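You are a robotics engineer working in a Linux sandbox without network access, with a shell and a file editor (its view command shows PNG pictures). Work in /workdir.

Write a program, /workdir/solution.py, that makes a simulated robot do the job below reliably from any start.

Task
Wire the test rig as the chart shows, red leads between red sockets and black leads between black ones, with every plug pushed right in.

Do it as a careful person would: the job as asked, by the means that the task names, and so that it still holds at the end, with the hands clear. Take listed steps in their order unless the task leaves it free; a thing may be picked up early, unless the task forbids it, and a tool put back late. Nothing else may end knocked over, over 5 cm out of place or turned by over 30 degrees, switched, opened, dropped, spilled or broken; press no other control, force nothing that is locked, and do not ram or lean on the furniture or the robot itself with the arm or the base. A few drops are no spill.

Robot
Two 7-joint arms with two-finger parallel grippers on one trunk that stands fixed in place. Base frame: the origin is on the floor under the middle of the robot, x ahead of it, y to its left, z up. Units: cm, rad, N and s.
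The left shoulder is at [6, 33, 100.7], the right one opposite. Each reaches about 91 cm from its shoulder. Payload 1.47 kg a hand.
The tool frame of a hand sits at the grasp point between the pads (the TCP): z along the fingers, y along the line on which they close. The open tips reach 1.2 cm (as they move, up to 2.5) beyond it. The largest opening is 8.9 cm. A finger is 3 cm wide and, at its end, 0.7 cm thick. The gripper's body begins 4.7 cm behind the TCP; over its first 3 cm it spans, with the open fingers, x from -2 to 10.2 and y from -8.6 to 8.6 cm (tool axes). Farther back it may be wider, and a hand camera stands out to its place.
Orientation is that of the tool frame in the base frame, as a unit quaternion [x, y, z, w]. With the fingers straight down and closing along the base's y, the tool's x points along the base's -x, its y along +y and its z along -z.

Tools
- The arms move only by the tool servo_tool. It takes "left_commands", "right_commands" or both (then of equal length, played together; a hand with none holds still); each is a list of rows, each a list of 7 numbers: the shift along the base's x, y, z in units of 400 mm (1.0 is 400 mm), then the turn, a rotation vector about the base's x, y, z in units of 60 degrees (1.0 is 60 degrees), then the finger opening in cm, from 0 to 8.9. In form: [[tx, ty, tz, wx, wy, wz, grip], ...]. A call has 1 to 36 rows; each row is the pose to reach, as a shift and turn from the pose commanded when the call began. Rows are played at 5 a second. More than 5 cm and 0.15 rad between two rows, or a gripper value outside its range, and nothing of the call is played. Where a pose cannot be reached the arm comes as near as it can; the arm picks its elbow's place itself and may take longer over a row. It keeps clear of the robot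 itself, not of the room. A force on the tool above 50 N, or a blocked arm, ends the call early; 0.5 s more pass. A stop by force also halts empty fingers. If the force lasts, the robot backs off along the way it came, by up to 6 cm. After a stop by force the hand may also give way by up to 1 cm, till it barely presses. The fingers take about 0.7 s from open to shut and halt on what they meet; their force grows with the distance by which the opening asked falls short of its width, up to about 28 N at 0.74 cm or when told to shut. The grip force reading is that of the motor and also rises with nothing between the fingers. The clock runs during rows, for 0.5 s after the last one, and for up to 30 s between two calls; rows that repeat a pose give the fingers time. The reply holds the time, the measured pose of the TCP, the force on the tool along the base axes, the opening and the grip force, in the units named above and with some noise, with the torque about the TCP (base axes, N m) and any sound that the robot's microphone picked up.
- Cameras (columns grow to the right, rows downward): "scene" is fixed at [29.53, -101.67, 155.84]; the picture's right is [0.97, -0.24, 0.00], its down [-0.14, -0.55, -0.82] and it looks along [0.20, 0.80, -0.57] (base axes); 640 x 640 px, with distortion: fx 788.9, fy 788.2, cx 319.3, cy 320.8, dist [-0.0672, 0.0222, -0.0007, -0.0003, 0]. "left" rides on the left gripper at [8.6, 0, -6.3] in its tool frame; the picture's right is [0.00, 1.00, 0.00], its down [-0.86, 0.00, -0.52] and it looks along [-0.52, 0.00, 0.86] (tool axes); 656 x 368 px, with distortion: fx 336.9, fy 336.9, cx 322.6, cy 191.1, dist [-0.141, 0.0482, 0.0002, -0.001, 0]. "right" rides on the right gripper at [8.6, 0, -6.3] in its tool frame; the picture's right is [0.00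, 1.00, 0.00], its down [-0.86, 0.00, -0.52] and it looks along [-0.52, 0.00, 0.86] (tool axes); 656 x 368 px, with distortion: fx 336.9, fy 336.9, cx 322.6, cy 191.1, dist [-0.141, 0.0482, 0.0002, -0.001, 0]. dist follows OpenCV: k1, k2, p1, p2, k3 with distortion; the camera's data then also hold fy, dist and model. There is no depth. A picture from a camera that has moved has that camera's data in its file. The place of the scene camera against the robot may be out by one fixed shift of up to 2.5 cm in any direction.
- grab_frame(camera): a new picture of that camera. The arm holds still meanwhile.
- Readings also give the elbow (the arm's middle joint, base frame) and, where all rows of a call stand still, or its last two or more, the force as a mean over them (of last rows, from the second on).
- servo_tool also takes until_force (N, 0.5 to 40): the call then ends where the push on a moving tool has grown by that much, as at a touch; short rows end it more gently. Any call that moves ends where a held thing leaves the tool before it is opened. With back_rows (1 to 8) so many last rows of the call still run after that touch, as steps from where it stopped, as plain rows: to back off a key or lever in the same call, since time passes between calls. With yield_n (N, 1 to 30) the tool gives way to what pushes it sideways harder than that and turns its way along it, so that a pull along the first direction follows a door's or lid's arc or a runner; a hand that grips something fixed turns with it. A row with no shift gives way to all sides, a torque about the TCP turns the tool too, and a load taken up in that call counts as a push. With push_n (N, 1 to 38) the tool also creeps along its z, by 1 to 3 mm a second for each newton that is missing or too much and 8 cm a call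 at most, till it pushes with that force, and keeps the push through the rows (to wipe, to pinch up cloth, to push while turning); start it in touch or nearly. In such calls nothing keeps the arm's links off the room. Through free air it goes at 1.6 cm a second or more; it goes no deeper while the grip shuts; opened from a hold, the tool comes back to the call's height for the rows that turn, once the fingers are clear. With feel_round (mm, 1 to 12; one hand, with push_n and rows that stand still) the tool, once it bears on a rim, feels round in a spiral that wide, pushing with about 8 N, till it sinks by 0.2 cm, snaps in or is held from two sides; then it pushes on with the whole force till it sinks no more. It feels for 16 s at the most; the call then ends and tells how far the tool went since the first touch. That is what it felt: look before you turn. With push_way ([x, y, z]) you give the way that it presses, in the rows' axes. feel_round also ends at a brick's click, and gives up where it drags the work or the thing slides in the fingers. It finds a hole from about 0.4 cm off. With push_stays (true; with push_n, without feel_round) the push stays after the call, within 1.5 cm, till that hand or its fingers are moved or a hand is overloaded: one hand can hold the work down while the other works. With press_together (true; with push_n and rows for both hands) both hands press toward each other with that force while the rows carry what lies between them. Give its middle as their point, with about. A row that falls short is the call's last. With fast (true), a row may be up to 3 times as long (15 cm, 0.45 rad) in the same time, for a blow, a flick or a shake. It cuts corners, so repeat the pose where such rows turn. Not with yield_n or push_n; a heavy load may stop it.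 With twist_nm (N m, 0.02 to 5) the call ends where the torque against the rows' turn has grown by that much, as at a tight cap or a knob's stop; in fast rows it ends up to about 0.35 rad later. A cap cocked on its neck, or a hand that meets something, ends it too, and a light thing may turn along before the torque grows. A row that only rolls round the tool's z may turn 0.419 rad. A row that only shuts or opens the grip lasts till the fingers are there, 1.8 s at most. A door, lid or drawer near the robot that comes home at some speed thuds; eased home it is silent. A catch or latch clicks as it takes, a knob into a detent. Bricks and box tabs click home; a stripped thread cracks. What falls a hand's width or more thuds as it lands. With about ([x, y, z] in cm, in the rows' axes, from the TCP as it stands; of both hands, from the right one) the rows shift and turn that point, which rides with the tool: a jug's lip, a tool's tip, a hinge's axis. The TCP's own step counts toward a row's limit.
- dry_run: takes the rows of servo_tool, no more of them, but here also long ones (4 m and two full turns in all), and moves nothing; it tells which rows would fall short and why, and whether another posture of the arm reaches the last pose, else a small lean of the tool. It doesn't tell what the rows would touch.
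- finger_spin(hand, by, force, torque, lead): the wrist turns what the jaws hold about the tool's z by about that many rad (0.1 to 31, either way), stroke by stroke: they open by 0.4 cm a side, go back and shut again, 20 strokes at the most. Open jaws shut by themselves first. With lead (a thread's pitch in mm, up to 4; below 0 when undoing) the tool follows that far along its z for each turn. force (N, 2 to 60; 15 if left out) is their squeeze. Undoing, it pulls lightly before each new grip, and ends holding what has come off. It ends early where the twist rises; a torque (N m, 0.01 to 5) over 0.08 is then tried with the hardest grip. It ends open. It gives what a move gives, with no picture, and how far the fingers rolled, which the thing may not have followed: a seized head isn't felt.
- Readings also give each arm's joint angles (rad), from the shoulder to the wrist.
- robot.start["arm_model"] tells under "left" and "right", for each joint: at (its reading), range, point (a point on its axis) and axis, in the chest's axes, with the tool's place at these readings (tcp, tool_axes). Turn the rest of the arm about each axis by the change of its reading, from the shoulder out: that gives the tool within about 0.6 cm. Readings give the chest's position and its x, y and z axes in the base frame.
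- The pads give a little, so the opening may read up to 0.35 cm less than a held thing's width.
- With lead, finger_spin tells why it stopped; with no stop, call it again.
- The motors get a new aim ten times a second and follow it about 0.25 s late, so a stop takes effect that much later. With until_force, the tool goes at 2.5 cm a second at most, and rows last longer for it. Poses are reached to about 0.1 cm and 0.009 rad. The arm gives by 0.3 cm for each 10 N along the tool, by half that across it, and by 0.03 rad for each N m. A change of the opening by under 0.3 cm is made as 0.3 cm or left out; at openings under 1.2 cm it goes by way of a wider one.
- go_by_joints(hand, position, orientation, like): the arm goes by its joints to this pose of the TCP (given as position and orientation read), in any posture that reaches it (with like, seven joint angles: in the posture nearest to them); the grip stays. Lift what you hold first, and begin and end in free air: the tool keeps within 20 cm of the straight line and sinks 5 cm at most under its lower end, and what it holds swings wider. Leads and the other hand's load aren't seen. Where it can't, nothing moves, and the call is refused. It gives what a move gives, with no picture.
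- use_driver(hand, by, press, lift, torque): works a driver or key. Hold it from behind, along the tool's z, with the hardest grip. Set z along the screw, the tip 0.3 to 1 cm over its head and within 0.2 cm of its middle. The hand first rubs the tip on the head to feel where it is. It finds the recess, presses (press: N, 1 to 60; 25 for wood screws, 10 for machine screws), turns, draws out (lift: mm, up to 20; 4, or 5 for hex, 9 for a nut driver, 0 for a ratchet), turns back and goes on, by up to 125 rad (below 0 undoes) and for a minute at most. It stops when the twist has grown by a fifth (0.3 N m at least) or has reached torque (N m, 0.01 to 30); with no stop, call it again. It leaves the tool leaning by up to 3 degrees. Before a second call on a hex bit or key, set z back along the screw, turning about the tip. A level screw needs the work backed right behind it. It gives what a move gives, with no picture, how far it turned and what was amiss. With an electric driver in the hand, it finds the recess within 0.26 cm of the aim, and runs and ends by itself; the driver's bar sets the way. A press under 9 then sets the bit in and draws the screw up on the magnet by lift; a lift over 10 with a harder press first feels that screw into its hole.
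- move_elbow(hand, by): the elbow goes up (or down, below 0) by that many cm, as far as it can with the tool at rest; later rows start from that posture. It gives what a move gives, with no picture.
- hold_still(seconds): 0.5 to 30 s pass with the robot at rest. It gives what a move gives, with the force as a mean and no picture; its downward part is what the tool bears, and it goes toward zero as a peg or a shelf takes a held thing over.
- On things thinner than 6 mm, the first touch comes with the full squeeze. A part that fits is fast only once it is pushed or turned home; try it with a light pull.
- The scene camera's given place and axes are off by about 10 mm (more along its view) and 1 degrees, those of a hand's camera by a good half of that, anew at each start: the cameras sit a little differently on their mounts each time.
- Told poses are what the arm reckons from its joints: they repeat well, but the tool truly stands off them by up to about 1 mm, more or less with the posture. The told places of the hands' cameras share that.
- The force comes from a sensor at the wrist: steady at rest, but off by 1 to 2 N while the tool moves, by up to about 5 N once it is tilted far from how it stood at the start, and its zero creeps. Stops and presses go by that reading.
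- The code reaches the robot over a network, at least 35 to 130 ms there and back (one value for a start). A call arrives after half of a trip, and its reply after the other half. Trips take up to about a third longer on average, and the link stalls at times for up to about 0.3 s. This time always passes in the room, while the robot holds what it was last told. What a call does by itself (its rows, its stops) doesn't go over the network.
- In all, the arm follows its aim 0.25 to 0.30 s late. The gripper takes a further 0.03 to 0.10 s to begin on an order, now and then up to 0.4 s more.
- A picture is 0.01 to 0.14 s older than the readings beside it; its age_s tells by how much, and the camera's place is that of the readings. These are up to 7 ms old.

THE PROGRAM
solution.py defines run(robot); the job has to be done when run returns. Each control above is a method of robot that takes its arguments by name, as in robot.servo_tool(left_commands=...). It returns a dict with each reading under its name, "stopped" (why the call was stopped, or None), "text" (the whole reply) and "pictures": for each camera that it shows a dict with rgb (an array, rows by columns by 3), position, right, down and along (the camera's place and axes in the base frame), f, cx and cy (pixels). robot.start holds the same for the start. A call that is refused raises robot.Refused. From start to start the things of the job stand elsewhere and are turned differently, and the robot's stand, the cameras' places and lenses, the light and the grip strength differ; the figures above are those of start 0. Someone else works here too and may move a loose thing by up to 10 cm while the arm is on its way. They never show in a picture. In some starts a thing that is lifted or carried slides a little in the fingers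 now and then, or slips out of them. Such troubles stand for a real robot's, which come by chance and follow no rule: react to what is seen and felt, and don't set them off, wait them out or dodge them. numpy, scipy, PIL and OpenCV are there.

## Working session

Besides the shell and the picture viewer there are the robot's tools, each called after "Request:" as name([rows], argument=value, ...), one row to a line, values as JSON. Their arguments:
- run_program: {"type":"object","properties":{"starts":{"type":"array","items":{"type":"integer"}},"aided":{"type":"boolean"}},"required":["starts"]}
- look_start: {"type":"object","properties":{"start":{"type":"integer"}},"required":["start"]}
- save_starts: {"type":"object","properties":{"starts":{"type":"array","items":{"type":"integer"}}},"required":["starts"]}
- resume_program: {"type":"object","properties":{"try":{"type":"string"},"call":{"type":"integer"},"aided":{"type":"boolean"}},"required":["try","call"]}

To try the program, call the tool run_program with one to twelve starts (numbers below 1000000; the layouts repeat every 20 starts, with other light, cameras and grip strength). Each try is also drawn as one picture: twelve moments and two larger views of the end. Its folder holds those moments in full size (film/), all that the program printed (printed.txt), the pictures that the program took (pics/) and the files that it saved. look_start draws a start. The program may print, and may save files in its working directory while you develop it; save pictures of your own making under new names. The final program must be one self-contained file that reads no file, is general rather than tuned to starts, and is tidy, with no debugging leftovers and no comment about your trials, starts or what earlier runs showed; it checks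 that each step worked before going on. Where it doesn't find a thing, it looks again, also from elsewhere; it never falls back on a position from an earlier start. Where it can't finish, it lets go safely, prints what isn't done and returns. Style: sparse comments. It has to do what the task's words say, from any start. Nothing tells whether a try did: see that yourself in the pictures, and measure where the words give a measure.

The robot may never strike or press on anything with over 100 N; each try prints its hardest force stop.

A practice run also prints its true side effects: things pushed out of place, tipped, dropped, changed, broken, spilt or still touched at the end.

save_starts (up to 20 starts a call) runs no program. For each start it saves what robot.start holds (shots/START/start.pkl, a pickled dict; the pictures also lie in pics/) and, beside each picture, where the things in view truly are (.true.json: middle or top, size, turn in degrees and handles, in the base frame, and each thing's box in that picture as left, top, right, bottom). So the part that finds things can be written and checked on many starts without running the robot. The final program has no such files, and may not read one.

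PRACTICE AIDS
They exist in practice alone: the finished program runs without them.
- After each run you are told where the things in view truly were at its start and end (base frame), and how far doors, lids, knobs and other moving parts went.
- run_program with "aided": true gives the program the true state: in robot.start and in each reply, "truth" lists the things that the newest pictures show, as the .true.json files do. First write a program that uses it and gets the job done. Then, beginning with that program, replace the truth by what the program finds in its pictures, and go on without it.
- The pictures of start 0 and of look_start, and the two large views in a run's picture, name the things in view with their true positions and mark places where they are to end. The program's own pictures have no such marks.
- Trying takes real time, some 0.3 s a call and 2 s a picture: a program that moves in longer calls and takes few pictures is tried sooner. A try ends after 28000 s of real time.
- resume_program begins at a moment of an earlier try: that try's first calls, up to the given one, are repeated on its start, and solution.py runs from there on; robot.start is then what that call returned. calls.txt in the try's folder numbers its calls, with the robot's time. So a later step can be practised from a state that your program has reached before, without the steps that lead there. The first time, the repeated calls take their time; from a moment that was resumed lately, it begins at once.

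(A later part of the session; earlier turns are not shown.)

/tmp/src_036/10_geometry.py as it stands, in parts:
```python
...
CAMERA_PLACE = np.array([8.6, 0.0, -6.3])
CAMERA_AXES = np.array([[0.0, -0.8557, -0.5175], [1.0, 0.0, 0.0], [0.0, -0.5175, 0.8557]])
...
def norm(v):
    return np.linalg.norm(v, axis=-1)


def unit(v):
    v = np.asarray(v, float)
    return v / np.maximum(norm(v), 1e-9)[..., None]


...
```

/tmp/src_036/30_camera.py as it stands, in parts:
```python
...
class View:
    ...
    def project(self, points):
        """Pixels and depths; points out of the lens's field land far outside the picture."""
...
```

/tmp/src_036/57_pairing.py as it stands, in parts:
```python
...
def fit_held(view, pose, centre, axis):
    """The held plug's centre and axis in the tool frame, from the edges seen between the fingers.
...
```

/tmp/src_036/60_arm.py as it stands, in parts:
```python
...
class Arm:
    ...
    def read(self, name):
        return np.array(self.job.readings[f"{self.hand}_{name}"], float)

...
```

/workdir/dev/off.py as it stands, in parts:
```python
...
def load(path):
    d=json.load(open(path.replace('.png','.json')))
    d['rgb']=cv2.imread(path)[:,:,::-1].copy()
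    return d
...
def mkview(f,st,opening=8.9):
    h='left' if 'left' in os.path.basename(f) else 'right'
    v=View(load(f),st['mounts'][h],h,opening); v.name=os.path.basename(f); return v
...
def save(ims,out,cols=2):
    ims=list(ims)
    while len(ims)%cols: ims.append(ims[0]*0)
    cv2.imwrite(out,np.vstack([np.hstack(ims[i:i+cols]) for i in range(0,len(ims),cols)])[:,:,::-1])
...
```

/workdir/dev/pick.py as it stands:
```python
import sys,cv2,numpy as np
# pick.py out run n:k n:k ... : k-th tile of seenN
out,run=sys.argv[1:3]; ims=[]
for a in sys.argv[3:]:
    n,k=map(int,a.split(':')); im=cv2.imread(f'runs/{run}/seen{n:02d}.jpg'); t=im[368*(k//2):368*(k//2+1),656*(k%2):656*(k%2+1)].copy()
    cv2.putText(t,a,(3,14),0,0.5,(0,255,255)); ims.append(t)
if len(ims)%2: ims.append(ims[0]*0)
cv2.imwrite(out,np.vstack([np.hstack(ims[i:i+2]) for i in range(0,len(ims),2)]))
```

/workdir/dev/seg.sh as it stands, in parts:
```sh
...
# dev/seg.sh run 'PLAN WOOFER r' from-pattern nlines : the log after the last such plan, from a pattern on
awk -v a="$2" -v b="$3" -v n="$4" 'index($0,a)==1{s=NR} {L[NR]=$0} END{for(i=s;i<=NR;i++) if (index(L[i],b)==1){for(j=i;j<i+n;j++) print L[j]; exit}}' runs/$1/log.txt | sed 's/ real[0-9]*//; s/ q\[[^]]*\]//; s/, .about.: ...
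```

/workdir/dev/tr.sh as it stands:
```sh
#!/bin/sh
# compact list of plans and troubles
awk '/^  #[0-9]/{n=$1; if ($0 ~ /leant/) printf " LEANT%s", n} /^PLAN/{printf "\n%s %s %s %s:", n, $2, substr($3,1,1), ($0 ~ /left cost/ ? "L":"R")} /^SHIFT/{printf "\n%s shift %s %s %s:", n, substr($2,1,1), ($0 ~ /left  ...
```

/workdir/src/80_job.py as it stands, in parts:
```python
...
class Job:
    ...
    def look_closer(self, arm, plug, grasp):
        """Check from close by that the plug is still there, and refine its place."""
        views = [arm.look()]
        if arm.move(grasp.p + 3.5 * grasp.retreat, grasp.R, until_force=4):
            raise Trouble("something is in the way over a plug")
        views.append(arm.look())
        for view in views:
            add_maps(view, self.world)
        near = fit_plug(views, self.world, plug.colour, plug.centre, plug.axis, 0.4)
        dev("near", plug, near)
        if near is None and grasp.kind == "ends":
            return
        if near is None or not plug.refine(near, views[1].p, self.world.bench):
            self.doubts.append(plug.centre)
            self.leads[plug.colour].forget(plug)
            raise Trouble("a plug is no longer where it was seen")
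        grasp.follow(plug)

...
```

View /workdir/v/c.png

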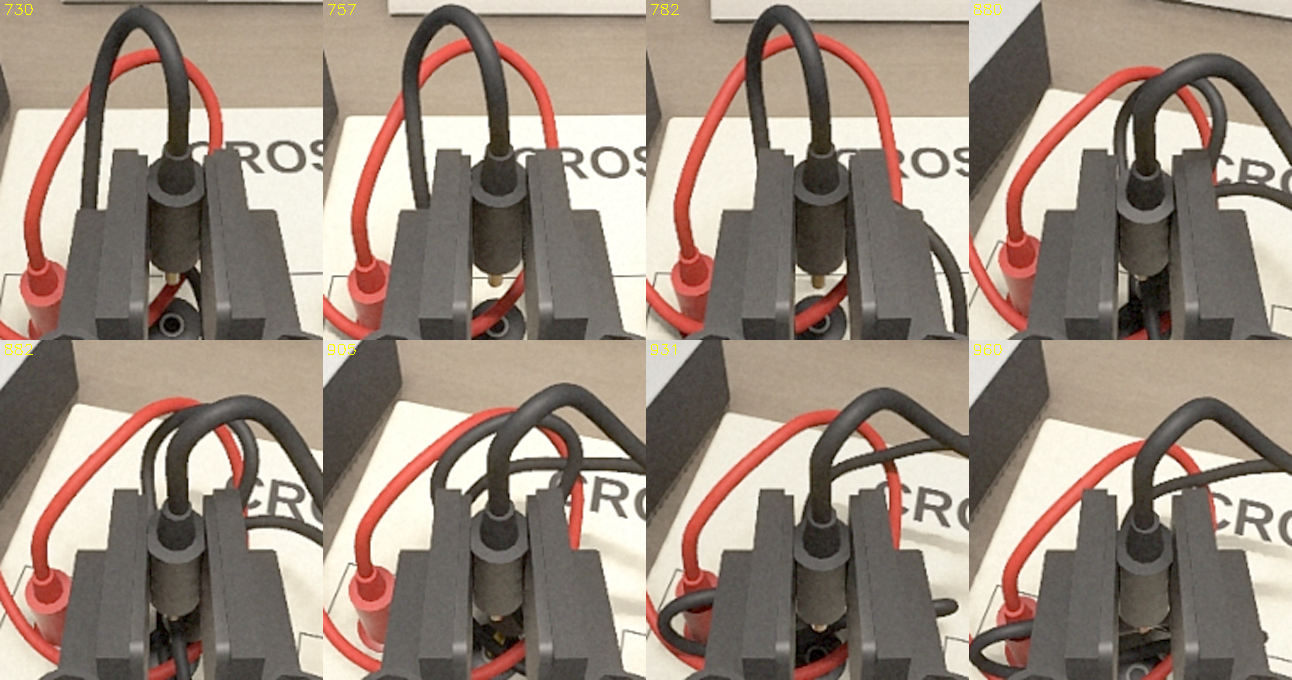

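View /workdir/v/b.png

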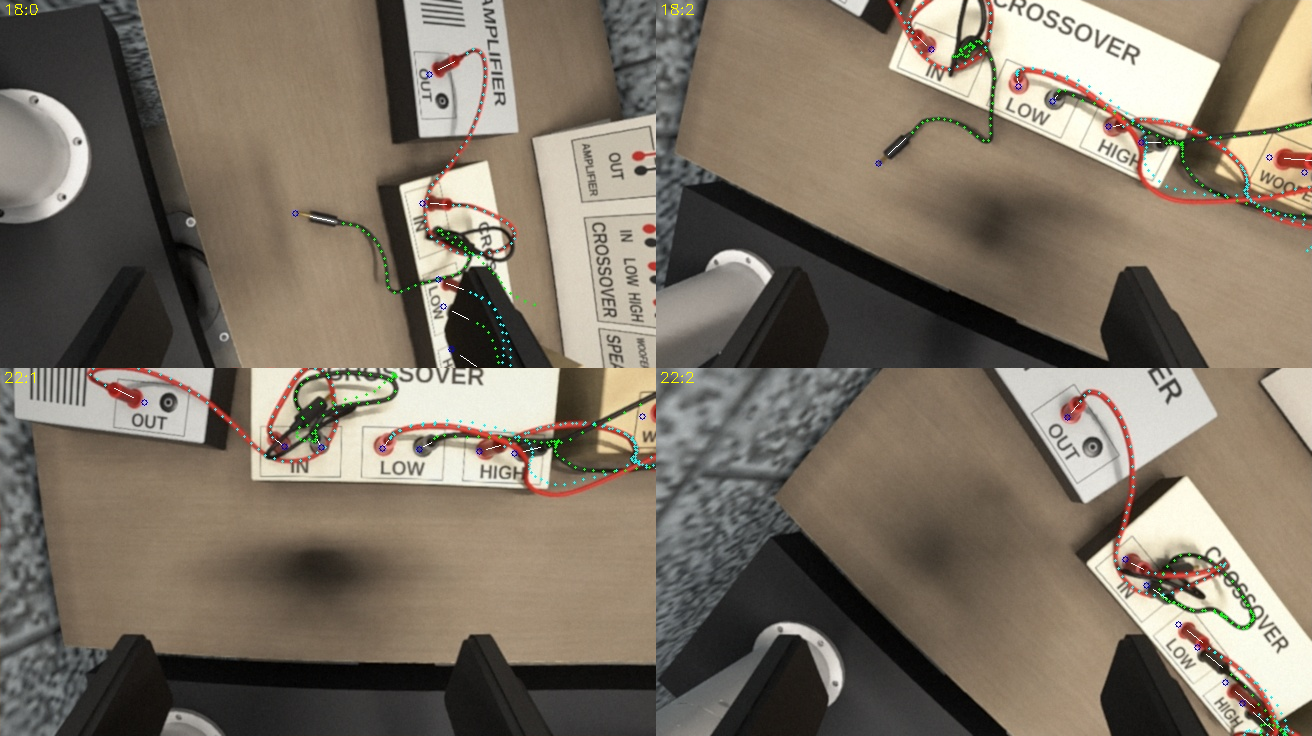

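```bash
cd /workdir; for s in 156 176 142 145 147 159 140 143 146 152; do echo "== $s"; sh dev/tr.sh 036_start$s | grep -E "\[|~" | cut -c1-200; done
```

```text
== 156
#90 WOOFER b R: 1.35~~~~ 1.66! s4
#381 OUT b L: [#411 a plug could not be carried to its socket (stopped i] s11
#554 shift b L ends: [#564 a plug is no longer where it was seen] s16
#610 IN b L: [#631 the arm has no way from a plug to its socket] s18
#643 IN b L: [#666 a plug could not be carried to its socket (stopped i] s19
#679 IN b L: [#714 the arm has no way from a plug to its socket] s20
#799 OUT b L: 1.57~~~ 1.40~~~ 1.72! s23 s24 s25
== 176
#88 WOOFER b R: 1.51~~~~ 1.71! s4
#438 OUT b L: [#468 a plug could not be carried to its socket (stopped i] s13
#481 OUT b L: [#490 a plug is no longer where it was seen] s14
#503 shift b L cord: [#508 the fingers met something on their way to a plug] s15
#548 IN b L: [#570 a plug could not be carried to its socket (stopped i] s17
#586 IN b L: [#613 a plug could not be carried to its socket (stopped i] s18
#660 OUT b L: 1.22~~~ 1.69! s20 s21 s22
== 142
#403 OUT r L: 1.43~~~~ 1.84! s13
#510 OUT b L: 1.39~~~~ 1.82! s15 s16 s17
== 145
#251 HIGH b R: [#277 a plug has turned too far in the fingers] s8
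#288 IN r L: [#305 the arm has no way from a plug to its socket] s9
#382 HIGH b R: 1.30~~~ 1.56! s12
#520 IN b L: [#537 the arm has no way from a plug to its socket] s15
== 147
#275 WOOFER r R: 1.81~~~ 1.71! s9
#337 shift r R ends: [#350 the fingers closed to 0.0 cm, which is not the width] s10
#364 shift r R ends: [#377 the fingers closed to 0.0 cm, which is not the width] s11
#388 shift r R ends: [#403 the fingers closed to 0.0 cm, which is not the width] s12
#444 LOW r R: 1.63~~~ [#488 a plug slipped out of the fingers] s14
#645 IN b R: 1.04~~~ 2.17! s19
== 159
#96 WOOFER r R: 1.36~~~~ 1.57! s4
#163 LOW r R: 1.83~~~~ 2.32! s5
#332 WOOFER b L: 1.47~~~ 1.61! s9
#511 shift b L ends: [#512 the arm found no way to a plug] s13
== 140
#341 OUT b L: [#348 a plug is no longer where it was seen] s11
== 143
#74 shift r R ends: [#87 the fingers closed to 0.0 cm, which is not the width] s3
#450 IN b L: 1.26~~~~ 1.86! s14
== 146
#190 WOOFER b R: 1.43~ 1.11~~ 1.66! s7
#362 IN r L: [#364 the arm found no way to a plug] s11
#410 OUT r L: 1.58~~~~ 1.20~~~ 1.65! s13
== 152
#123 shift b R ends: [#137 the fingers closed to 0.0 cm, which is not the width] s5
#312 HIGH b R: 1.52~~~ 1.68! s11 [#372 the other end of a black lead was not found] s12 [#380 the other end of a black lead was not found] s13
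#422 TWEETER b R: [#441 the arm has no way from a plug to its socket] s15
#566 shift b L ends: [#567 the arm found no way to a plug] s19
```

```bash
cd /workdir; python dev/pick.py v/b.png 036_start153 7:1 8:1 8:2 11:1; awk '/^SEEN 7 /{f=1} f{print} /^SEEN 22 /{exit}' runs/036_start153/log.txt | grep -E "^(PLAN|SHIFT|GUARD|NEAR|LAY|SEEN|HIGH-|TOUCH)|^      . [A-Z]* b.*" | grep -vE "LOW|WOOFER" | awk '!/^      .  b/ || !/ [23][0-9]\.[0-9]+ 74/' | cut -c1-135 | head -70
```

```text
SEEN 7 views 4 bench 74.04
      0  b[ 36.12 -12.25  74.73][-0.46  0.88 -0.07]0.88 mate 3 5.7 cord 52 gap 5.5 
      3  b[ 40.7  -11.55  74.71][0.29 0.96 0.05]0.62 mate 0 5.7 cord 52 gap 0.9 
PLAN HIGH b[ 36.12 -12.25  74.73][-0.46  0.88 -0.07]0.88 right cost 3.44 grasp 1.16 barrel retreat [-0.16 -0.    0.99] axis [-1.    0. 
NEAR b[ 36.12 -12.25  74.73][-0.46  0.88 -0.07]0.88 -> b[ 36.1  -12.25  74.92][-0.46  0.87 -0.16]0.90
TOUCH True [ 0.1  -0.12  1.  ]
SEEN 8 views 4 bench 74.04
      0 HIGH b[46.97 -2.81 81.24][-0. -0. -1.]0.88 mate None 0.0 cord 55 gap 1.4 
HIGH-TWEETER, black: the other end of a black lead was not found
SEEN 9 views 4 bench 74.04
      0 HIGH b[46.97 -2.81 81.24][-0. -0. -1.]0.88 mate None 0.0 cord 55 gap 1.4 
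HIGH-TWEETER, black: the other end of a black lead was not found
SEEN 10 views 4 bench 74.04
      0 HIGH b[46.97 -2.81 81.24][-0. -0. -1.]0.88 mate None 0.0 cord 55 gap 1.4 
SHIFT b[46.97 -2.81 81.24][-0. -0. -1.]0.88 right cost 7.35 grasp 7.27 cord retreat [-0.59  0.51  0.63] axis [ 1. -0. -0.] centre [-0.5
TOUCH False [0.08 0.33 0.  ]
HIGH-TWEETER, black: the fingers closed to 0.0 cm, which is not the width of the cord
SEEN 11 views 4 bench 74.04
      0 HIGH b[46.97 -2.81 81.24][-0. -0. -1.]0.88 mate 3 2.7 cord 50 gap 1.4 
      3  b[40.12 -6.51 74.75][ 0.07  0.99 -0.1 ]0.64 mate 0 2.7 cord 50 gap 3.4 
PLAN TWEETER b[40.12 -6.51 74.75][ 0.07  0.99 -0.1 ]0.64 right cost 8.95 grasp 5.04 barrel retreat [-0.18  0.11  0.98] axis [-0.98  0. 
NEAR b[40.12 -6.51 74.75][ 0.07  0.99 -0.1 ]0.64 -> b[40.27 -6.76 75.23][-0.04  0.99 -0.16]0.56
TOUCH True [ 0.63 -0.18  1.  ]
HIGH-TWEETER, black: the fingers met something on their way to a plug
SEEN 12 views 4 bench 74.04
      0 HIGH b[46.97 -2.81 81.24][-0. -0. -1.]0.88 mate None 0.0 cord 55 gap 1.4 
HIGH-TWEETER, black: the other end of a black lead was not found
SEEN 13 views 4 bench 74.04
      0 HIGH b[46.97 -2.81 81.24][-0. -0. -1.]0.88 mate 3 0.4 cord 55 gap 1.4 
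      3  b[40.22 -6.46 74.9 ][ 0.02  0.97 -0.23]0.65 mate 0 0.4 cord 55 gap 3.4 
PLAN TWEETER b[40.22 -6.46 74.9 ][ 0.02  0.97 -0.23]0.65 right cost 8.67 grasp 4.44 barrel retreat [-0.25  0.22  0.94] axis [-0.98 -0. 
NEAR b[40.22 -6.46 74.9 ][ 0.02  0.97 -0.23]0.65 -> b[40.17 -6.65 75.12][-0.    0.99 -0.14]0.63
TOUCH True [0.75 0.15 1.  ]
HIGH-TWEETER, black: the fingers met something on their way to a plug
SEEN 14 views 4 bench 74.04
      0 HIGH b[46.97 -2.81 81.24][-0. -0. -1.]0.88 mate None 0.0 cord 55 gap 1.4 
SHIFT b[46.97 -2.81 81.24][-0. -0. -1.]0.88 right cost 5.44 grasp 5.09 cord retreat [-0.29  0.21  0.93] axis [-1.  0.  0.] centre [-0.5
TOUCH False [0.08 0.78 0.  ]
LAY [32.41 -7.01 77.28]
LAY [32.41 -1.99 77.28]
LAY [32.41 -4.72 77.28]
SEEN 15 views 4 bench 74.04
      0 HIGH b[46.97 -2.81 81.24][-0. -0. -1.]0.88 mate 3 0.2 cord 55 gap 1.4 
      3  b[39.78 -6.83 75.08][-0.06  0.95 -0.3 ]0.62 mate 0 0.2 cord 42 gap 3.3 
PLAN TWEETER b[39.78 -6.83 75.08][-0.06  0.95 -0.3 ]0.62 right cost 9.58 grasp 5.40 barrel retreat [-0.1   0.29  0.95] axis [-0.96 -0. 
NEAR b[39.78 -6.83 75.08][-0.06  0.95 -0.3 ]0.62 -> b[39.76 -6.83 75.47][-0.06  0.9  -0.42]0.59
TOUCH False [0.08 0.75 0.  ]
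LAY [ 32.92 -12.06  77.75]
LAY [ 32.41 -12.19  77.75]
LAY [ 32.41 -12.19  77.75]
HIGH-TWEETER, black: a plug could not be carried to its socket (stopped in row 5 (right hand): the force on the tool changed by as much
SEEN 16 views 4 bench 74.04
      0 HIGH b[46.97 -2.81 81.24][-0. -0. -1.]0.88 mate None 0.0 cord 55 gap 1.4 
      1  b[35.38 29.8  74.63][0.19 0.98 0.05]0.86 mate 2 1.6 cord 51 gap 4.8 
HIGH-TWEETER, black: the other end of a black lead was not found
SEEN 17 views 4 bench 74.04
      0 HIGH b[46.97 -2.81 81.24][-0. -0. -1.]0.88 mate None 0.0 cord 55 gap 1.4 
      1  b[35.38 29.8  74.63][0.19 0.98 0.05]0.86 mate 2 1.6 cord 51 gap 4.8 
SHIFT b[46.97 -2.81 81.24][-0. -0. -1.]0.88 left cost 6.22 grasp 5.42 cord retreat [-0.5   0.57  0.66] axis [-1. -0. -0.] centre [-0.5 
TOUCH False [-0.02  0.27  0.  ]
HIGH-TWEETER, black: the fingers closed to 1.2 cm, which is not the width of the cord
SEEN 18 views 4 bench 74.04
      0 HIGH b[46.97 -2.81 81.24][-0. -0. -1.]0.88 mate None 0.0 cord 53 gap 1.4 
      1  b[35.38 29.8  74.63][0.19 0.98 0.05]0.86 mate 2 1.6 cord 51 gap 4.8 
HIGH-TWEETER, black: the other end of a black lead was not found
SEEN 19 views 4 bench 74.04
      0 HIGH b[46.97 -2.81 81.24][-0. -0. -1.]0.88 mate None 0.0 cord 55 gap 1.4 
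      1  b[35.38 29.8  74.63][0.19 0.98 0.05]0.86 mate 2 1.6 cord 51 gap 4.8 
SHIFT b[46.97 -2.81 81.24][-0. -0. -1.]0.88 right cost 4.67 grasp 4.10 cord retreat [-0.1  -0.76  0.64] axis [ 1. -0.  0.] centre [-0.5
TOUCH False [-0.04  0.99  0.  ]
```

View /workdir/v/b.png

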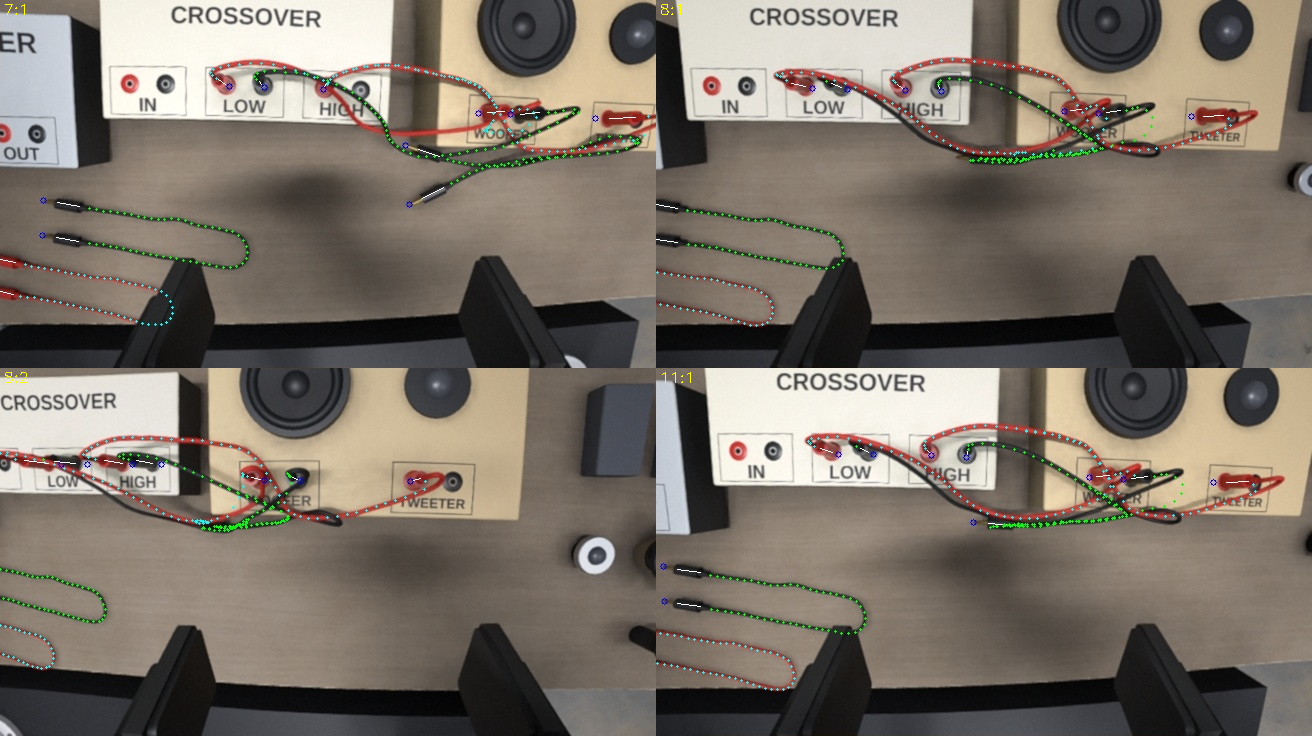

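```bash
cd /workdir; export OMP_NUM_THREADS=1 OPENBLAS_NUM_THREADS=1; sed -n 1,135p src/55_leads.py; cat > /tmp/n.py <<'E'
import glob,re
for f in sorted(glob.glob('/workdir/runs/02[67]_start*/log.txt')+glob.glob('/workdir/runs/03[5-9]_start*/log.txt')):
    L=open(f).read().splitlines(); pics=[]
    for i,l in enumerate(L):
        if ' look ' in l: pics.append(l.split()[-1][:3])
        if l.startswith('NEAR'): last=(l,pics[-2:])
        if 'no longer where' in l: print(f.split('/')[-2],last[1],last[0][5:])
E
python /tmp/n.py
```

```text
# ---------------------------------------------------------------- plugs and leads

CORD_LENGTH, CORD_STEP = 40.0, 0.8


class Plug:
    def __init__(self, colour, centre, axis, score=1.0):
        self.colour, self.centre, self.axis, self.score = colour, centre, axis, score
        self.port, self.mate, self.surety, self.cord, self.under = None, None, 0.0, None, set()

    @property
    def tail(self):
        return self.centre - self.axis * (BARREL_L / 2 + SLEEVE_L)

    @property
    def tip(self):
        return self.centre + self.axis * (BARREL_L / 2 + PIN_L)

    def refine(self, near, eye, bench):
        """Take in a fit made from close by, which tells little of the distance; False if it is not this plug."""
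        ray, offset = unit(self.centre - eye), near.centre - self.centre
        aside, agreement = offset - ray * (offset @ ray), near.axis @ self.axis
        plain = near.score > 0.5 and norm(offset) < 1.3 and agreement > 0.93
        shaded = near.score > 0.38 and self.score > 0.85 and norm(aside) < 0.6 and agreement > 0.88
        if not (plain or shaded):
            return False
        trust = np.clip((near.score - 0.4) / 0.3, 0, 1)
        centre, axis = self.centre + trust * (0.25 * offset + 0.75 * aside), unit(trust * near.axis + 0.5 * self.axis)
        lowest = bench + BARREL_R
        if abs(self.centre[2] - lowest + 0.05) < 0.3 and abs(self.axis[2]) < 0.12 and ray[2] < -0.5:
            centre, axis = centre + ray * (lowest - centre[2]) / ray[2], unit(axis * [1, 1, 0])
        self.centre, self.axis = centre, axis
        return True


def disc(radius):
    size = 2 * int(round(radius)) + 1
    return cv2.getStructuringElement(cv2.MORPH_ELLIPSE, (size, size))


def add_maps(view, world):
    """How red, black and golden each pixel is, and where each colour could be told at all."""
    if hasattr(view, "cord_map"):
        return
    rgb = cv2.GaussianBlur(view.rgb.astype(np.float32), (0, 0), 0.7)
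    scale = view.scale = view.focal[0] * abs(view.R[2, 2]) ** 0.5 / (view.p[2] - world.bench - 1)
    tint = redness(rgb)
    red = np.clip((tint - np.clip(np.median(tint), 0, 0.12) - 0.08) / 0.24, 0, 1)
    level = np.log(rgb.max(-1) + 10)
    around = cv2.morphologyEx(cv2.GaussianBlur(level, (0, 0), 1), cv2.MORPH_CLOSE, disc(1.5 * scale))
    not_red = 1 - np.clip(2 * red, 0, 1)
    black = np.clip((around - level - 0.15) / 0.6, 0, 1) * not_red
    matt = cv2.morphologyEx(level, cv2.MORPH_OPEN, disc(max(1, 0.17 * scale)))
    solid = np.clip((around - matt - 0.2) / 0.45, 0, 1) * not_red
    yellow = (rgb[..., 1] - rgb[..., 2]) / (rgb[..., 1] + rgb[..., 2] + 16)
    gold = np.clip((yellow - cv2.morphologyEx(yellow, cv2.MORPH_OPEN, disc(0.6 * scale)) - 0.03) / 0.12, 0, 1)
    lit = np.clip((around - np.percentile(around, 60) + 1.15) / 0.3, 0, 1).astype(np.float32)
    lit = cv2.erode(lit, disc(0.15 * scale))
    view.cord_map = {"red": cv2.GaussianBlur(red, (0, 0), 0.09 * scale),
                     "black": cv2.GaussianBlur(black, (0, 0), 0.09 * scale)}
    view.plug_map = {"red": cv2.GaussianBlur(np.clip(1.3 * red, 0, 1), (0, 0), 0.07 * scale),
                     "black": cv2.GaussianBlur(solid, (0, 0), 0.07 * scale)}
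    view.thick_map = {c: cv2.GaussianBlur(view.plug_map[c], (0, 0), 0.45 * scale) for c in COLOURS}
    view.gold_map = cv2.GaussianBlur(gold * not_red, (0, 0), 0.08 * scale)
    clear = 1 - cv2.dilate(world.dark_sides(view), disc(0.2 * scale)).astype(np.float32)
    view.open_map = {"red": view.free, "black": view.free * clear * np.maximum(lit, np.clip(2 * black, 0, 1))}


def visibility(view, world, colour, points):
    return view.sample(view.open_map[colour], points) * ~world.hidden(view.p, points)


def plug_fit(view, colour, centres, axes, band):
    """How well plugs at these poses explain the picture, about 1 at best."""
    ray = unit(centres - view.p)
    slant = np.abs((ray * axes).sum(-1, keepdims=True))
    side = unit(np.cross(ray, axes))
    along = np.cross(side, ray)
    upright = np.sqrt(1 - np.minimum(slant, 1) ** 2)
    half = BARREL_L / 2 * upright
    end = half + 0.75 * BARREL_R * slant
    one = np.ones_like(half)

    def mean(image, u, w):
        return view.sample(image, centres[:, None] + u[..., None] * along[:, None]
                           + (w * one)[..., None] * side[:, None]).mean(1)

    image = view.plug_map[colour]
    flank_u, flank_w = half * np.repeat([-0.85, -0.4, 0, 0.4, 0.85], 2), np.tile([-1, 1], 5)
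    flanks = mean(image, flank_u, flank_w * (BARREL_R - band)) - mean(image, flank_u, flank_w * (BARREL_R + band))
    nose_w, back_w = np.array([-0.4, 0.4]), np.array([-0.5, 0.5])
    nose = mean(image, np.tile(end - band, 2), nose_w) - mean(image, np.tile(end + band, 2), nose_w * 1.15)
    back = mean(image, np.tile(band - end, 2), back_w) - mean(image, np.tile(-end - band, 2), back_w * 1.2)
    sleeve = mean(image, -half - upright * np.array([0.5, 1.0, 1.5]), np.zeros(3))
    pin_u = half + upright * np.array([0.5, 0.8, 1.1, 1.4])
    pin = mean(view.gold_map, pin_u, np.zeros(4)) - 0.4 * mean(image, pin_u, np.zeros(4))
    return 0.45 * flanks + 0.15 * nose + 0.1 * back + 0.12 * sleeve + 0.25 * pin


def fit_plug(views, world, colour, centre, axis=None, reach=0.5):
    """The plug that best explains the views near a place; None if too few of them see it."""
    ring = centre + np.r_[np.zeros((1, 3)), 1.2 * np.eye(3)[:2], -1.2 * np.eye(3)[:2]]
    weights = np.array([visibility(view, world, colour, ring).mean() ** 2 * view.scale ** 0.5 for view in views])
    order = [i for i in np.argsort(-weights)[:5] if weights[i] > 0.3 * views[i].scale ** 0.5]
    if len(order) < 2:
        return None
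    random = np.random.default_rng(1)

    def score(C, A, band):
        fits = np.array([plug_fit(views[i], colour, C, A, band) for i in order])
        sunk = np.maximum(world.bench + 0.5 - C[:, 2] + 1.2 * np.abs(A[:, 2]), 0)
        return weights[order] @ fits / weights[order].sum() - 0.3 * sunk - 0.02 * np.abs(A[:, 2])

    count = 700
    C = centre + random.normal(size=(count, 3)) * reach * [0.6, 0.6, 0.5]
    A = unit(random.normal(size=(count, 3)) * [1, 1, 0.6] if axis is None
             else axis + 0.25 * random.normal(size=(count, 3)))
    for spread, band in ((0.3, 0.3), (0.22, 0.28), (0.16, 0.25), (0.12, 0.22), (0.08, 0.2), (0.05, 0.2), (0.035, 0.2)):
        best = np.argsort(-score(C, A, band))[:24 if spread > 0.1 else 10]
        pick = np.r_[best, random.choice(best, 240)]
        noise = random.normal(size=(2, len(pick), 3)) * (np.arange(len(pick)) >= len(best))[:, None]
        C, A = C[pick] + spread * noise[0], unit(A[pick] + 0.7 * spread * noise[1])
    scores = score(C, A, 0.2)
    best = np.argsort(-scores)[:20]
    best = best[A[best] @ A[best[0]] > 0.9]
    return Plug(colour, C[best].mean(0), unit(A[best].mean(0)), float(scores.max()))


def plug_seeds(views, world, colour):
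    """Places where the views agree on something as thick as a barrel."""
    row = np.array(list(world.sockets.values()))
    heights = world.bench + np.arange(0.6, 13, 0.3)
    seeds = []
    for view in views:
        thick = view.thick_map[colour] * view.open_map[colour]
026_start108 ['148', '150'] b[31.34 11.41 77.78][ 0.06  1.   -0.07]0.68 -> b[30.4  12.65 77.18][ 0.08  1.   -0.01]0.65
026_start108 ['958', '960'] b[38.85  3.82 81.42][0.19 0.79 0.59]0.63 -> None
026_start108 ['999', '999'] b[38.71  3.37 80.83][0.19 0.81 0.56]0.67 -> None
026_start109 ['231', '233'] b[ 40.62 -11.54  74.55][-0.36  0.93 -0.04]0.68 -> b[ 39.79 -11.64  75.29][ 0.14  0.89 -0.43]0.55
026_start117 ['907', '909'] b[46.73 24.73 74.65][-0.97 -0.22 -0.02]0.79 -> b[46.5  24.53 75.78][-0.86 -0.19 -0.47]0.59
027_start126 ['358', '360'] b[ 58.15 -15.65  74.96][-0.45  0.86 -0.24]0.85 -> b[ 57.62 -15.4   75.37][-0.73  0.57  0.37]0.67
035_start16 ['098', '100'] b[51.21 40.81 74.73][ 0.14  0.99 -0.  ]0.86 -> b[51.13 41.43 75.6 ][ 0.14  0.9  -0.42]0.50
036_start140 ['387', '389'] b[52.06 32.07 74.59][-0.61  0.79  0.  ]0.93 -> b[51.63 32.66 75.43][-0.55  0.71 -0.44]0.54
036_start149 ['822', '824'] b[33.03 18.96 74.55][-0.88  0.47 -0.07]0.90 -> None
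036_start149 ['845', '847'] b[33.04 18.95 74.54][-0.88  0.47 -0.04]0.91 -> None
036_start149 ['992', '992'] b[42.8  -1.43 84.88][-0.24  0.76  0.61]0.58 -> None
036_start149 ['992', '992'] b[37.47 15.27 78.23][ 0.06 -0.64 -0.77]0.63 -> None
036_start149 ['992', '992'] b[35.97 20.93 74.6 ][ 0.55  0.84 -0.06]0.77 -> b[35.92 20.98 74.62][0.52 0.85 0.1 ]0.50
036_start156 ['611', '613'] b[50.04 47.25 74.99][-0.52  0.86 -0.02]0.60 -> b[50.16 47.24 75.37][-0.49  0.87  0.03]0.44
036_start176 ['535', '537'] b[48.28 46.54 74.66][-0.36  0.93  0.01]0.71 -> b[48.32 46.52 74.74][-0.36  0.93  0.02]0.43
```

```bash
cd /workdir; for r in 036_start149 036_start147 034_start56; do echo == $r; n=$(grep -n "slipped out" runs/$r/log.txt | head -1 | cut -d: -f1); head -$n runs/$r/log.txt | tac | sed '/^PUSHED/q' | tac | grep -E "servo|STROKE|PUSHED" | sed 's/ real[0-9]*//; s/q\[[^]]*\]//; s/servo [a-z]* //; s/until_force/uf/; s/ t[0-9.]* / /' | cut -c1-95 | awk '{print} /w0\.0|w-0/{exit}' | tail -14; done
```

```text
== 036_start149
PUSHED 0.57 False
  #729 n6 {'uf': 14} p[40.53, 14.65, 85.93] F[-1.4, 0.4, 1.8] w0.08    
== 036_start147
  #474 n2 {'uf': 5.0} p[41.23, 7.85, 86.15] F[1.3, -2.5, -0.4] w1.24    
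  #475 n2 {'uf': 4} p[42.88, 7.76, 86.14] F[1.7, -2.0, -0.5] w1.24    
  #476 n1 {'uf': 4} p[42.92, 7.87, 84.84] F[1.4, -2.4, -0.2] w1.24    
  #477 n8 {'uf': 2.5} p[42.87, 7.86, 84.09] F[1.8, -1.7, 0.4] w1.24   stopped in row 8 (right h
  #478 n13 {'uf': 3} p[37.6, 7.81, 84.13] F[1.3, -1.9, -0.4] w1.24    
STROKE [-5.25 -0.04  0.  ] -0.06 5.28
  #479 n6 {'uf': 6} p[42.94, 7.8, 84.32] F[1.6, -2.6, -0.8] w1.24    
  #480 n2 {'uf': 5.0} p[42.84, 7.84, 86.15] F[1.4, -2.3, -0.3] w1.24    
  #481 n1 {'uf': 4} p[42.09, 7.09, 86.16] F[1.3, -2.4, -0.3] w1.24    
  #482 n1 {'uf': 4} p[42.05, 6.96, 84.81] F[1.2, -2.2, -0.5] w1.24    
  #483 n8 {'uf': 2.5} p[42.13, 6.99, 84.11] F[1.6, -2.1, 0.2] w1.24   stopped in row 8 (right h
  #484 n13 {'uf': 3} p[41.97, 12.33, 84.13] F[1.3, -2.5, 0.2] w1.24    
STROKE [-0.04  5.25  0.  ] -0.06 5.3
  #485 n6 {'uf': 6} p[42.02, 10.81, 84.09] F[1.5, -2.2, -0.1] w0.0   stopped in row 2 (right ha
== 034_start56
PUSHED 1.88 False
  #129 n1  p[58.61, 18.89, 81.66] F[-0.9, 0.8, 1.3] w1.89    
  #130 n1  p[58.6, 18.87, 82.45] F[-0.9, 0.8, 0.7] w1.89    
  #131 n1  p[58.6, 18.86, 82.46] F[-1.0, 0.3, 0.8] w1.16    
  #132 n8 {'uf': 14} p[58.6, 18.88, 86.13] F[-0.8, 0.9, 0.3] w0.89    
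  #133 n1 {'uf': 4} p[57.55, 18.7, 85.75] F[-1.0, 0.7, 0.3] w0.89    
  #134 n1 {'uf': 4} p[57.59, 18.77, 84.47] F[-1.3, 1.1, 0.3] w0.89    
  #135 n9 {'uf': 2.5} p[57.52, 18.79, 83.58] F[-0.7, 1.0, 1.5] w0.89   stopped in row 9 (right 
  #136 n9 {'uf': 3} p[58.76, 18.7, 83.6] F[-0.8, 0.5, 0.7] w0.0   stopped in row 5 (right hand)
```

```bash
cd /workdir; export OMP_NUM_THREADS=1 OPENBLAS_NUM_THREADS=1; sed -n 48,96p src/57_pairing.py; cat > /tmp/cov.py <<'E'
import glob,re,pickle,numpy as np
out=[]
for f in sorted(glob.glob('/workdir/runs/02[67]_start*/log.txt')+glob.glob('/workdir/runs/03[6-9]_start*/log.txt')):
    run=f[:-8]; cur=None
    st=pickle.load(open(run+'/state.pkl','rb'))
    for l in open(f):
        if l.startswith('SEEN'): n=int(l.split()[1])
        if l.startswith('PLAN'):
            port,col=l.split()[1],{'r':'red','b':'black'}[l.split()[2][0]]
            d=pickle.load(open(f'{run}/seen{n:02d}.pkl','rb')); s=d.get('sockets',st['sockets'])[port,col]
            best=(99,0,'')
            for c,L in d['leads'].items():
                for e in L:
                    if e['port'] and e['cord'] is not None and len(e['cord']) and not (c==col and e['port']=={'OUT':'IN','IN':'OUT','LOW':'WOOFER','WOOFER':'LOW','HIGH':'TWEETER','TWEETER':'HIGH'}[port]):
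                        r=np.linalg.norm((e['cord']-s)*[1,1,0.5],axis=1); i=r.argmin()
                        if r[i]<best[0]: best=(r[i],e['cord'][i][2]-s[2],e['port']+c[0])
            cur=[run.split('/')[-1],n,port+col[0],round(float(best[0]),1),round(float(best[1]),1),best[2],'']; out.append(cur)
        if l.startswith('PUSHED'): cur[-1]+='!' if 'True' in l else 'x'
out=[o for o in out if o[-1]]
for lo,hi in ((0,1),(1,1.5),(1.5,2),(2,3),(3,999)):
    S=[o for o in out if lo<=o[3]<hi]; print(lo,hi,len(S),'first fail',sum(o[-1][0]=='x' for o in S),'second fail',sum(o[-1][:2]=='xx' for o in S))
for o in out:
    if o[3]<1.5 or o[-1][:2]=='xx': print(o)
E
python /tmp/cov.py
```

```text
    def __init__(self, colour, world):
        self.colour, self.world = colour, world
        self.loose, self.seated = [], {}

    def open_ends(self):
        return [plug for port, plug in self.seated.items() if PARTNER[port] not in self.seated]

    def free_leads(self):
        """The plugs of each lead that has no end in a socket."""
        groups = []
        for plug in self.loose:
            if plug.mate is None:
                groups.append([plug])
            elif plug.mate.port is None and [plug.mate, plug] not in groups:
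                groups.append([plug, plug.mate])
        return groups

    def forget(self, plug):
        self.loose = [other for other in self.loose if other is not plug]

    def seat(self, plug, port):
        self.forget(plug)
        plug.port, plug.cord, self.seated[port] = port, None, plug
        self.world.filled.add((port, self.colour))

    def unseat(self, plug):
        self.world.filled.remove((plug.port, self.colour))
        del self.seated[plug.port]

    def in_sight(self, views, point):
        return sum(visibility(view, self.world, self.colour, point[None])[0] for view in views) > 1.5

    def is_empty(self, views, socket):
        """Whether at least two slanting views show the bare top where a plug in this socket would be."""
        covered = []
        for view in views:
            side = unit(np.cross(view.p - socket, UP))
            barrel = socket + np.array([z * UP + w * side for z in (1.5, 1.9, 2.3, 2.7) for w in (-0.4, 0, 0.4)])
            if unit(view.p - socket)[2] < 0.9 and norm(view.p - socket) < 48 and view.sample(view.free, barrel).min() > 0.99:
                maps = [*view.plug_map.values(), *view.cord_map.values()]
                covered.append(np.max([view.sample(image, barrel) for image in maps], 0).mean())
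        dev("covered", self.colour, covered)
        return len(covered) >= 2 and max(covered) < 0.4

    def update(self, views):
        for port, plug in list(self.seated.items()):
            socket = self.world.sockets[port, self.colour]
            plug.centre, plug.axis = socket + BARREL_L / 2 * UP, -UP
0 1 25 first fail 18 second fail 6
1 1.5 13 first fail 4 second fail 1
1.5 2 21 first fail 7 second fail 3
2 3 76 first fail 6 second fail 1
3 999 302 first fail 19 second fail 8
['026_start101', 5, 'WOOFERr', 0.7, 0.5, 'TWEETERr', 'xx!']
['026_start107', 24, 'INb', 0.5, 0.4, 'INr', 'xx!']
['026_start109', 14, 'WOOFERr', 1.0, 0.4, 'HIGHr', '!']
['026_start113', 3, 'WOOFERr', 0.3, 0.4, 'TWEETERr', 'xx!']
['026_start113', 5, 'WOOFERb', 0.4, 0.2, 'HIGHr', 'xxxx!']
['026_start114', 8, 'WOOFERb', 0.2, 0.2, 'TWEETERr', 'x!']
['026_start115', 23, 'WOOFERb', 0.4, 0.3, 'TWEETERr', 'xx!']
['026_start115', 26, 'WOOFERr', 3.3, 0.3, 'TWEETERr', 'xxxxxxx']
['026_start115', 27, 'WOOFERr', 3.3, 0.3, 'TWEETERr', 'xxxxxxxx']
['026_start115', 28, 'WOOFERr', 3.8, 5.8, 'WOOFERb', 'xxxxxxxx']
['026_start115', 29, 'WOOFERr', 3.8, 5.8, 'WOOFERb', 'xxxxx']
['026_start115', 34, 'INb', 0.9, 0.8, 'INr', '!']
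['026_start117', 6, 'WOOFERr', 0.3, 0.3, 'HIGHr', 'xxx!!']
['026_start119', 3, 'WOOFERr', 0.5, 0.4, 'TWEETERr', '!']
['026_start119', 4, 'LOWr', 9.2, 3.9, 'TWEETERr', 'xx!']
['026_start119', 9, 'WOOFERb', 1.1, 0.2, 'HIGHr', '!']
['027_start101', 5, 'WOOFERr', 0.5, 0.6, 'TWEETERr', 'x!']
['027_start101', 7, 'WOOFERb', 1.7, 0.3, 'TWEETERr', 'xx!']
['027_start114', 7, 'HIGHb', 1.0, 0.8, 'WOOFERr', 'x!']
['027_start114', 8, 'WOOFERb', 0.4, 0.3, 'TWEETERb', 'x!']
['027_start115', 3, 'WOOFERb', 1.3, 0.4, 'TWEETERr', '!']
['027_start115', 12, 'OUTr', 22.5, 3.5, 'WOOFERr', 'xx!']
['027_start115', 14, 'INb', 1.3, 0.8, 'INr', '!']
['027_start120', 10, 'WOOFERb', 0.8, 0.7, 'TWEETERb', '!']
['027_start124', 3, 'WOOFERb', 0.5, 0.3, 'TWEETERr', 'x!']
['027_start126', 3, 'WOOFERb', 0.3, 0.5, 'TWEETERr', 'x!']
['027_start130', 7, 'HIGHb', 1.3, 1.1, 'HIGHr', '!']
['027_start131', 5, 'WOOFERr', 1.3, 0.2, 'TWEETERr', 'x!']
['027_start136', 3, 'WOOFERb', 0.6, 0.5, 'TWEETERr', '!']
['027_start136', 10, 'WOOFERr', 1.0, 0.4, 'TWEETERr', '!']
['027_start136', 16, 'INb', 0.5, 0.8, 'INr', '!']
['036_start140', 9, 'INb', 1.0, 0.3, 'INr', '!']
['036_start140', 14, 'WOOFERb', 1.0, 0.3, 'HIGHb', '!']
['036_start145', 3, 'WOOFERr', 1.1, 0.9, 'TWEETERr', 'x!']
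['036_start145', 11, 'HIGHb', 0.8, 1.3, 'WOOFERr', 'x!']
['036_start146', 6, 'WOOFERb', 2.1, 3.2, 'WOOFERr', 'xx!']
['036_start146', 12, 'OUTr', 22.8, 3.4, 'LOWr', 'xx!']
['036_start149', 16, 'INb', 1.8, 3.1, 'INr', 'xxxx']
['036_start149', 17, 'INb', 1.6, 2.3, 'INr', 'xxx']
['036_start149', 20, 'INb', 1.1, 1.1, 'INr', 'xxx!']
['036_start152', 20, 'INb', 1.3, 1.0, 'INr', '!']
['036_start153', 3, 'WOOFERr', 0.3, 0.1, 'TWEETERr', 'x!']
['036_start153', 5, 'WOOFERb', 0.4, 0.3, 'HIGHr', 'x!']
['036_start156', 3, 'WOOFERb', 0.6, 0.4, 'TWEETERr', 'x!']
['036_start156', 12, 'WOOFERr', 0.8, 0.3, 'TWEETERr', '!']
['036_start156', 20, 'INb', 0.7, 1.2, 'INr', '!']
['036_start156', 22, 'OUTb', 3.0, 5.7, 'INr', 'xx!']
['036_start159', 3, 'WOOFERr', 0.6, 0.6, 'TWEETERr', 'x!']
['036_start159', 8, 'WOOFERb', 0.5, 0.2, 'HIGHr', 'x!']
['036_start176', 3, 'WOOFERb', 0.5, 0.5, 'TWEETERr', 'x!']
```

```bash
cd /workdir; export OMP_NUM_THREADS=1 OPENBLAS_NUM_THREADS=1; cat > /tmp/fh.py <<'E'
exec(open('/workdir/dev/off.py').read())
def getview(run,pic):
    st=pickle.load(open(f'runs/{run}/state.pkl','rb')); v=mkview(glob.glob(f'runs/{run}/pics/{pic}_*.png')[0],st,1.25)
    R=v.told_R@CAMERA_AXES.T; return v,(v.told_p-R@CAMERA_PLACE,R)
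def overlay(v,pose,c,a,k=3):
    p,R=pose; im=np.clip(255*(cv2.resize(v.rgb[215:368,270:375],None,fx=k,fy=k,interpolation=cv2.INTER_CUBIC)/255.)**0.6,0,255).astype(np.uint8)
    n=np.cross(a,[0,1,0])
    for al,r in ((1.4,.65),(-1.4,.65),(3.0,.2)):
        for t in np.arange(-1.5,1.6,0.3):
            u=v.project(p+R@(c+al*a+r*(np.cos(t)*n+np.sin(t)*np.array([0,1,0]))))[0]; cv2.circle(im,tuple(((u-[270,215]+.5)*k).astype(int)),1,(0,255,0),-1)
    return im
if __name__=='__main__':
    ims=[]
    for pic,c,a in [('586',[-0.5,0,2.43],[-0.98,0,0.18]),('590',[-0.32,0,2.66],[-0.97,0,0.23]),('622',[-0.3,0,2.66],[-0.98,0,0.2]),('905',[-0.35,0,2.45],[-0.96,0,0.29]),('882',[-0.35,0,2.45],[-0.96,0,0.29])]:
        v,pose=getview('036_start149',pic); c=np.array(c,float); a=unit(a)
        C,A,cl=fit_held(v,pose,c,a); print(pic,C,A,cl); ims+=[overlay(v,pose,c,a),overlay(v,pose,C,A)]
    save(ims[0::2]+ims[1::2],'v/a.png',5)
E
python /tmp/fh.py
```

```text
586 [-0.85 -0.02  2.5 ] [-1.    0.   -0.03] [0.8  0.8  0.47]
590 [-0.39  0.    2.56] [-0.97  0.    0.23] [0.36 0.77 0.57]
622 [-0.49  0.    2.34] [-0.97  0.    0.23] [0.54 0.76 0.45]
905 [-1.47 -0.12  0.67] [-0.83  0.    0.55] [0.59 0.   0.78]
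882 [-1.02 -0.14  1.5 ] [-0.94  0.    0.33] [0.55 0.78 0.5 ]
```

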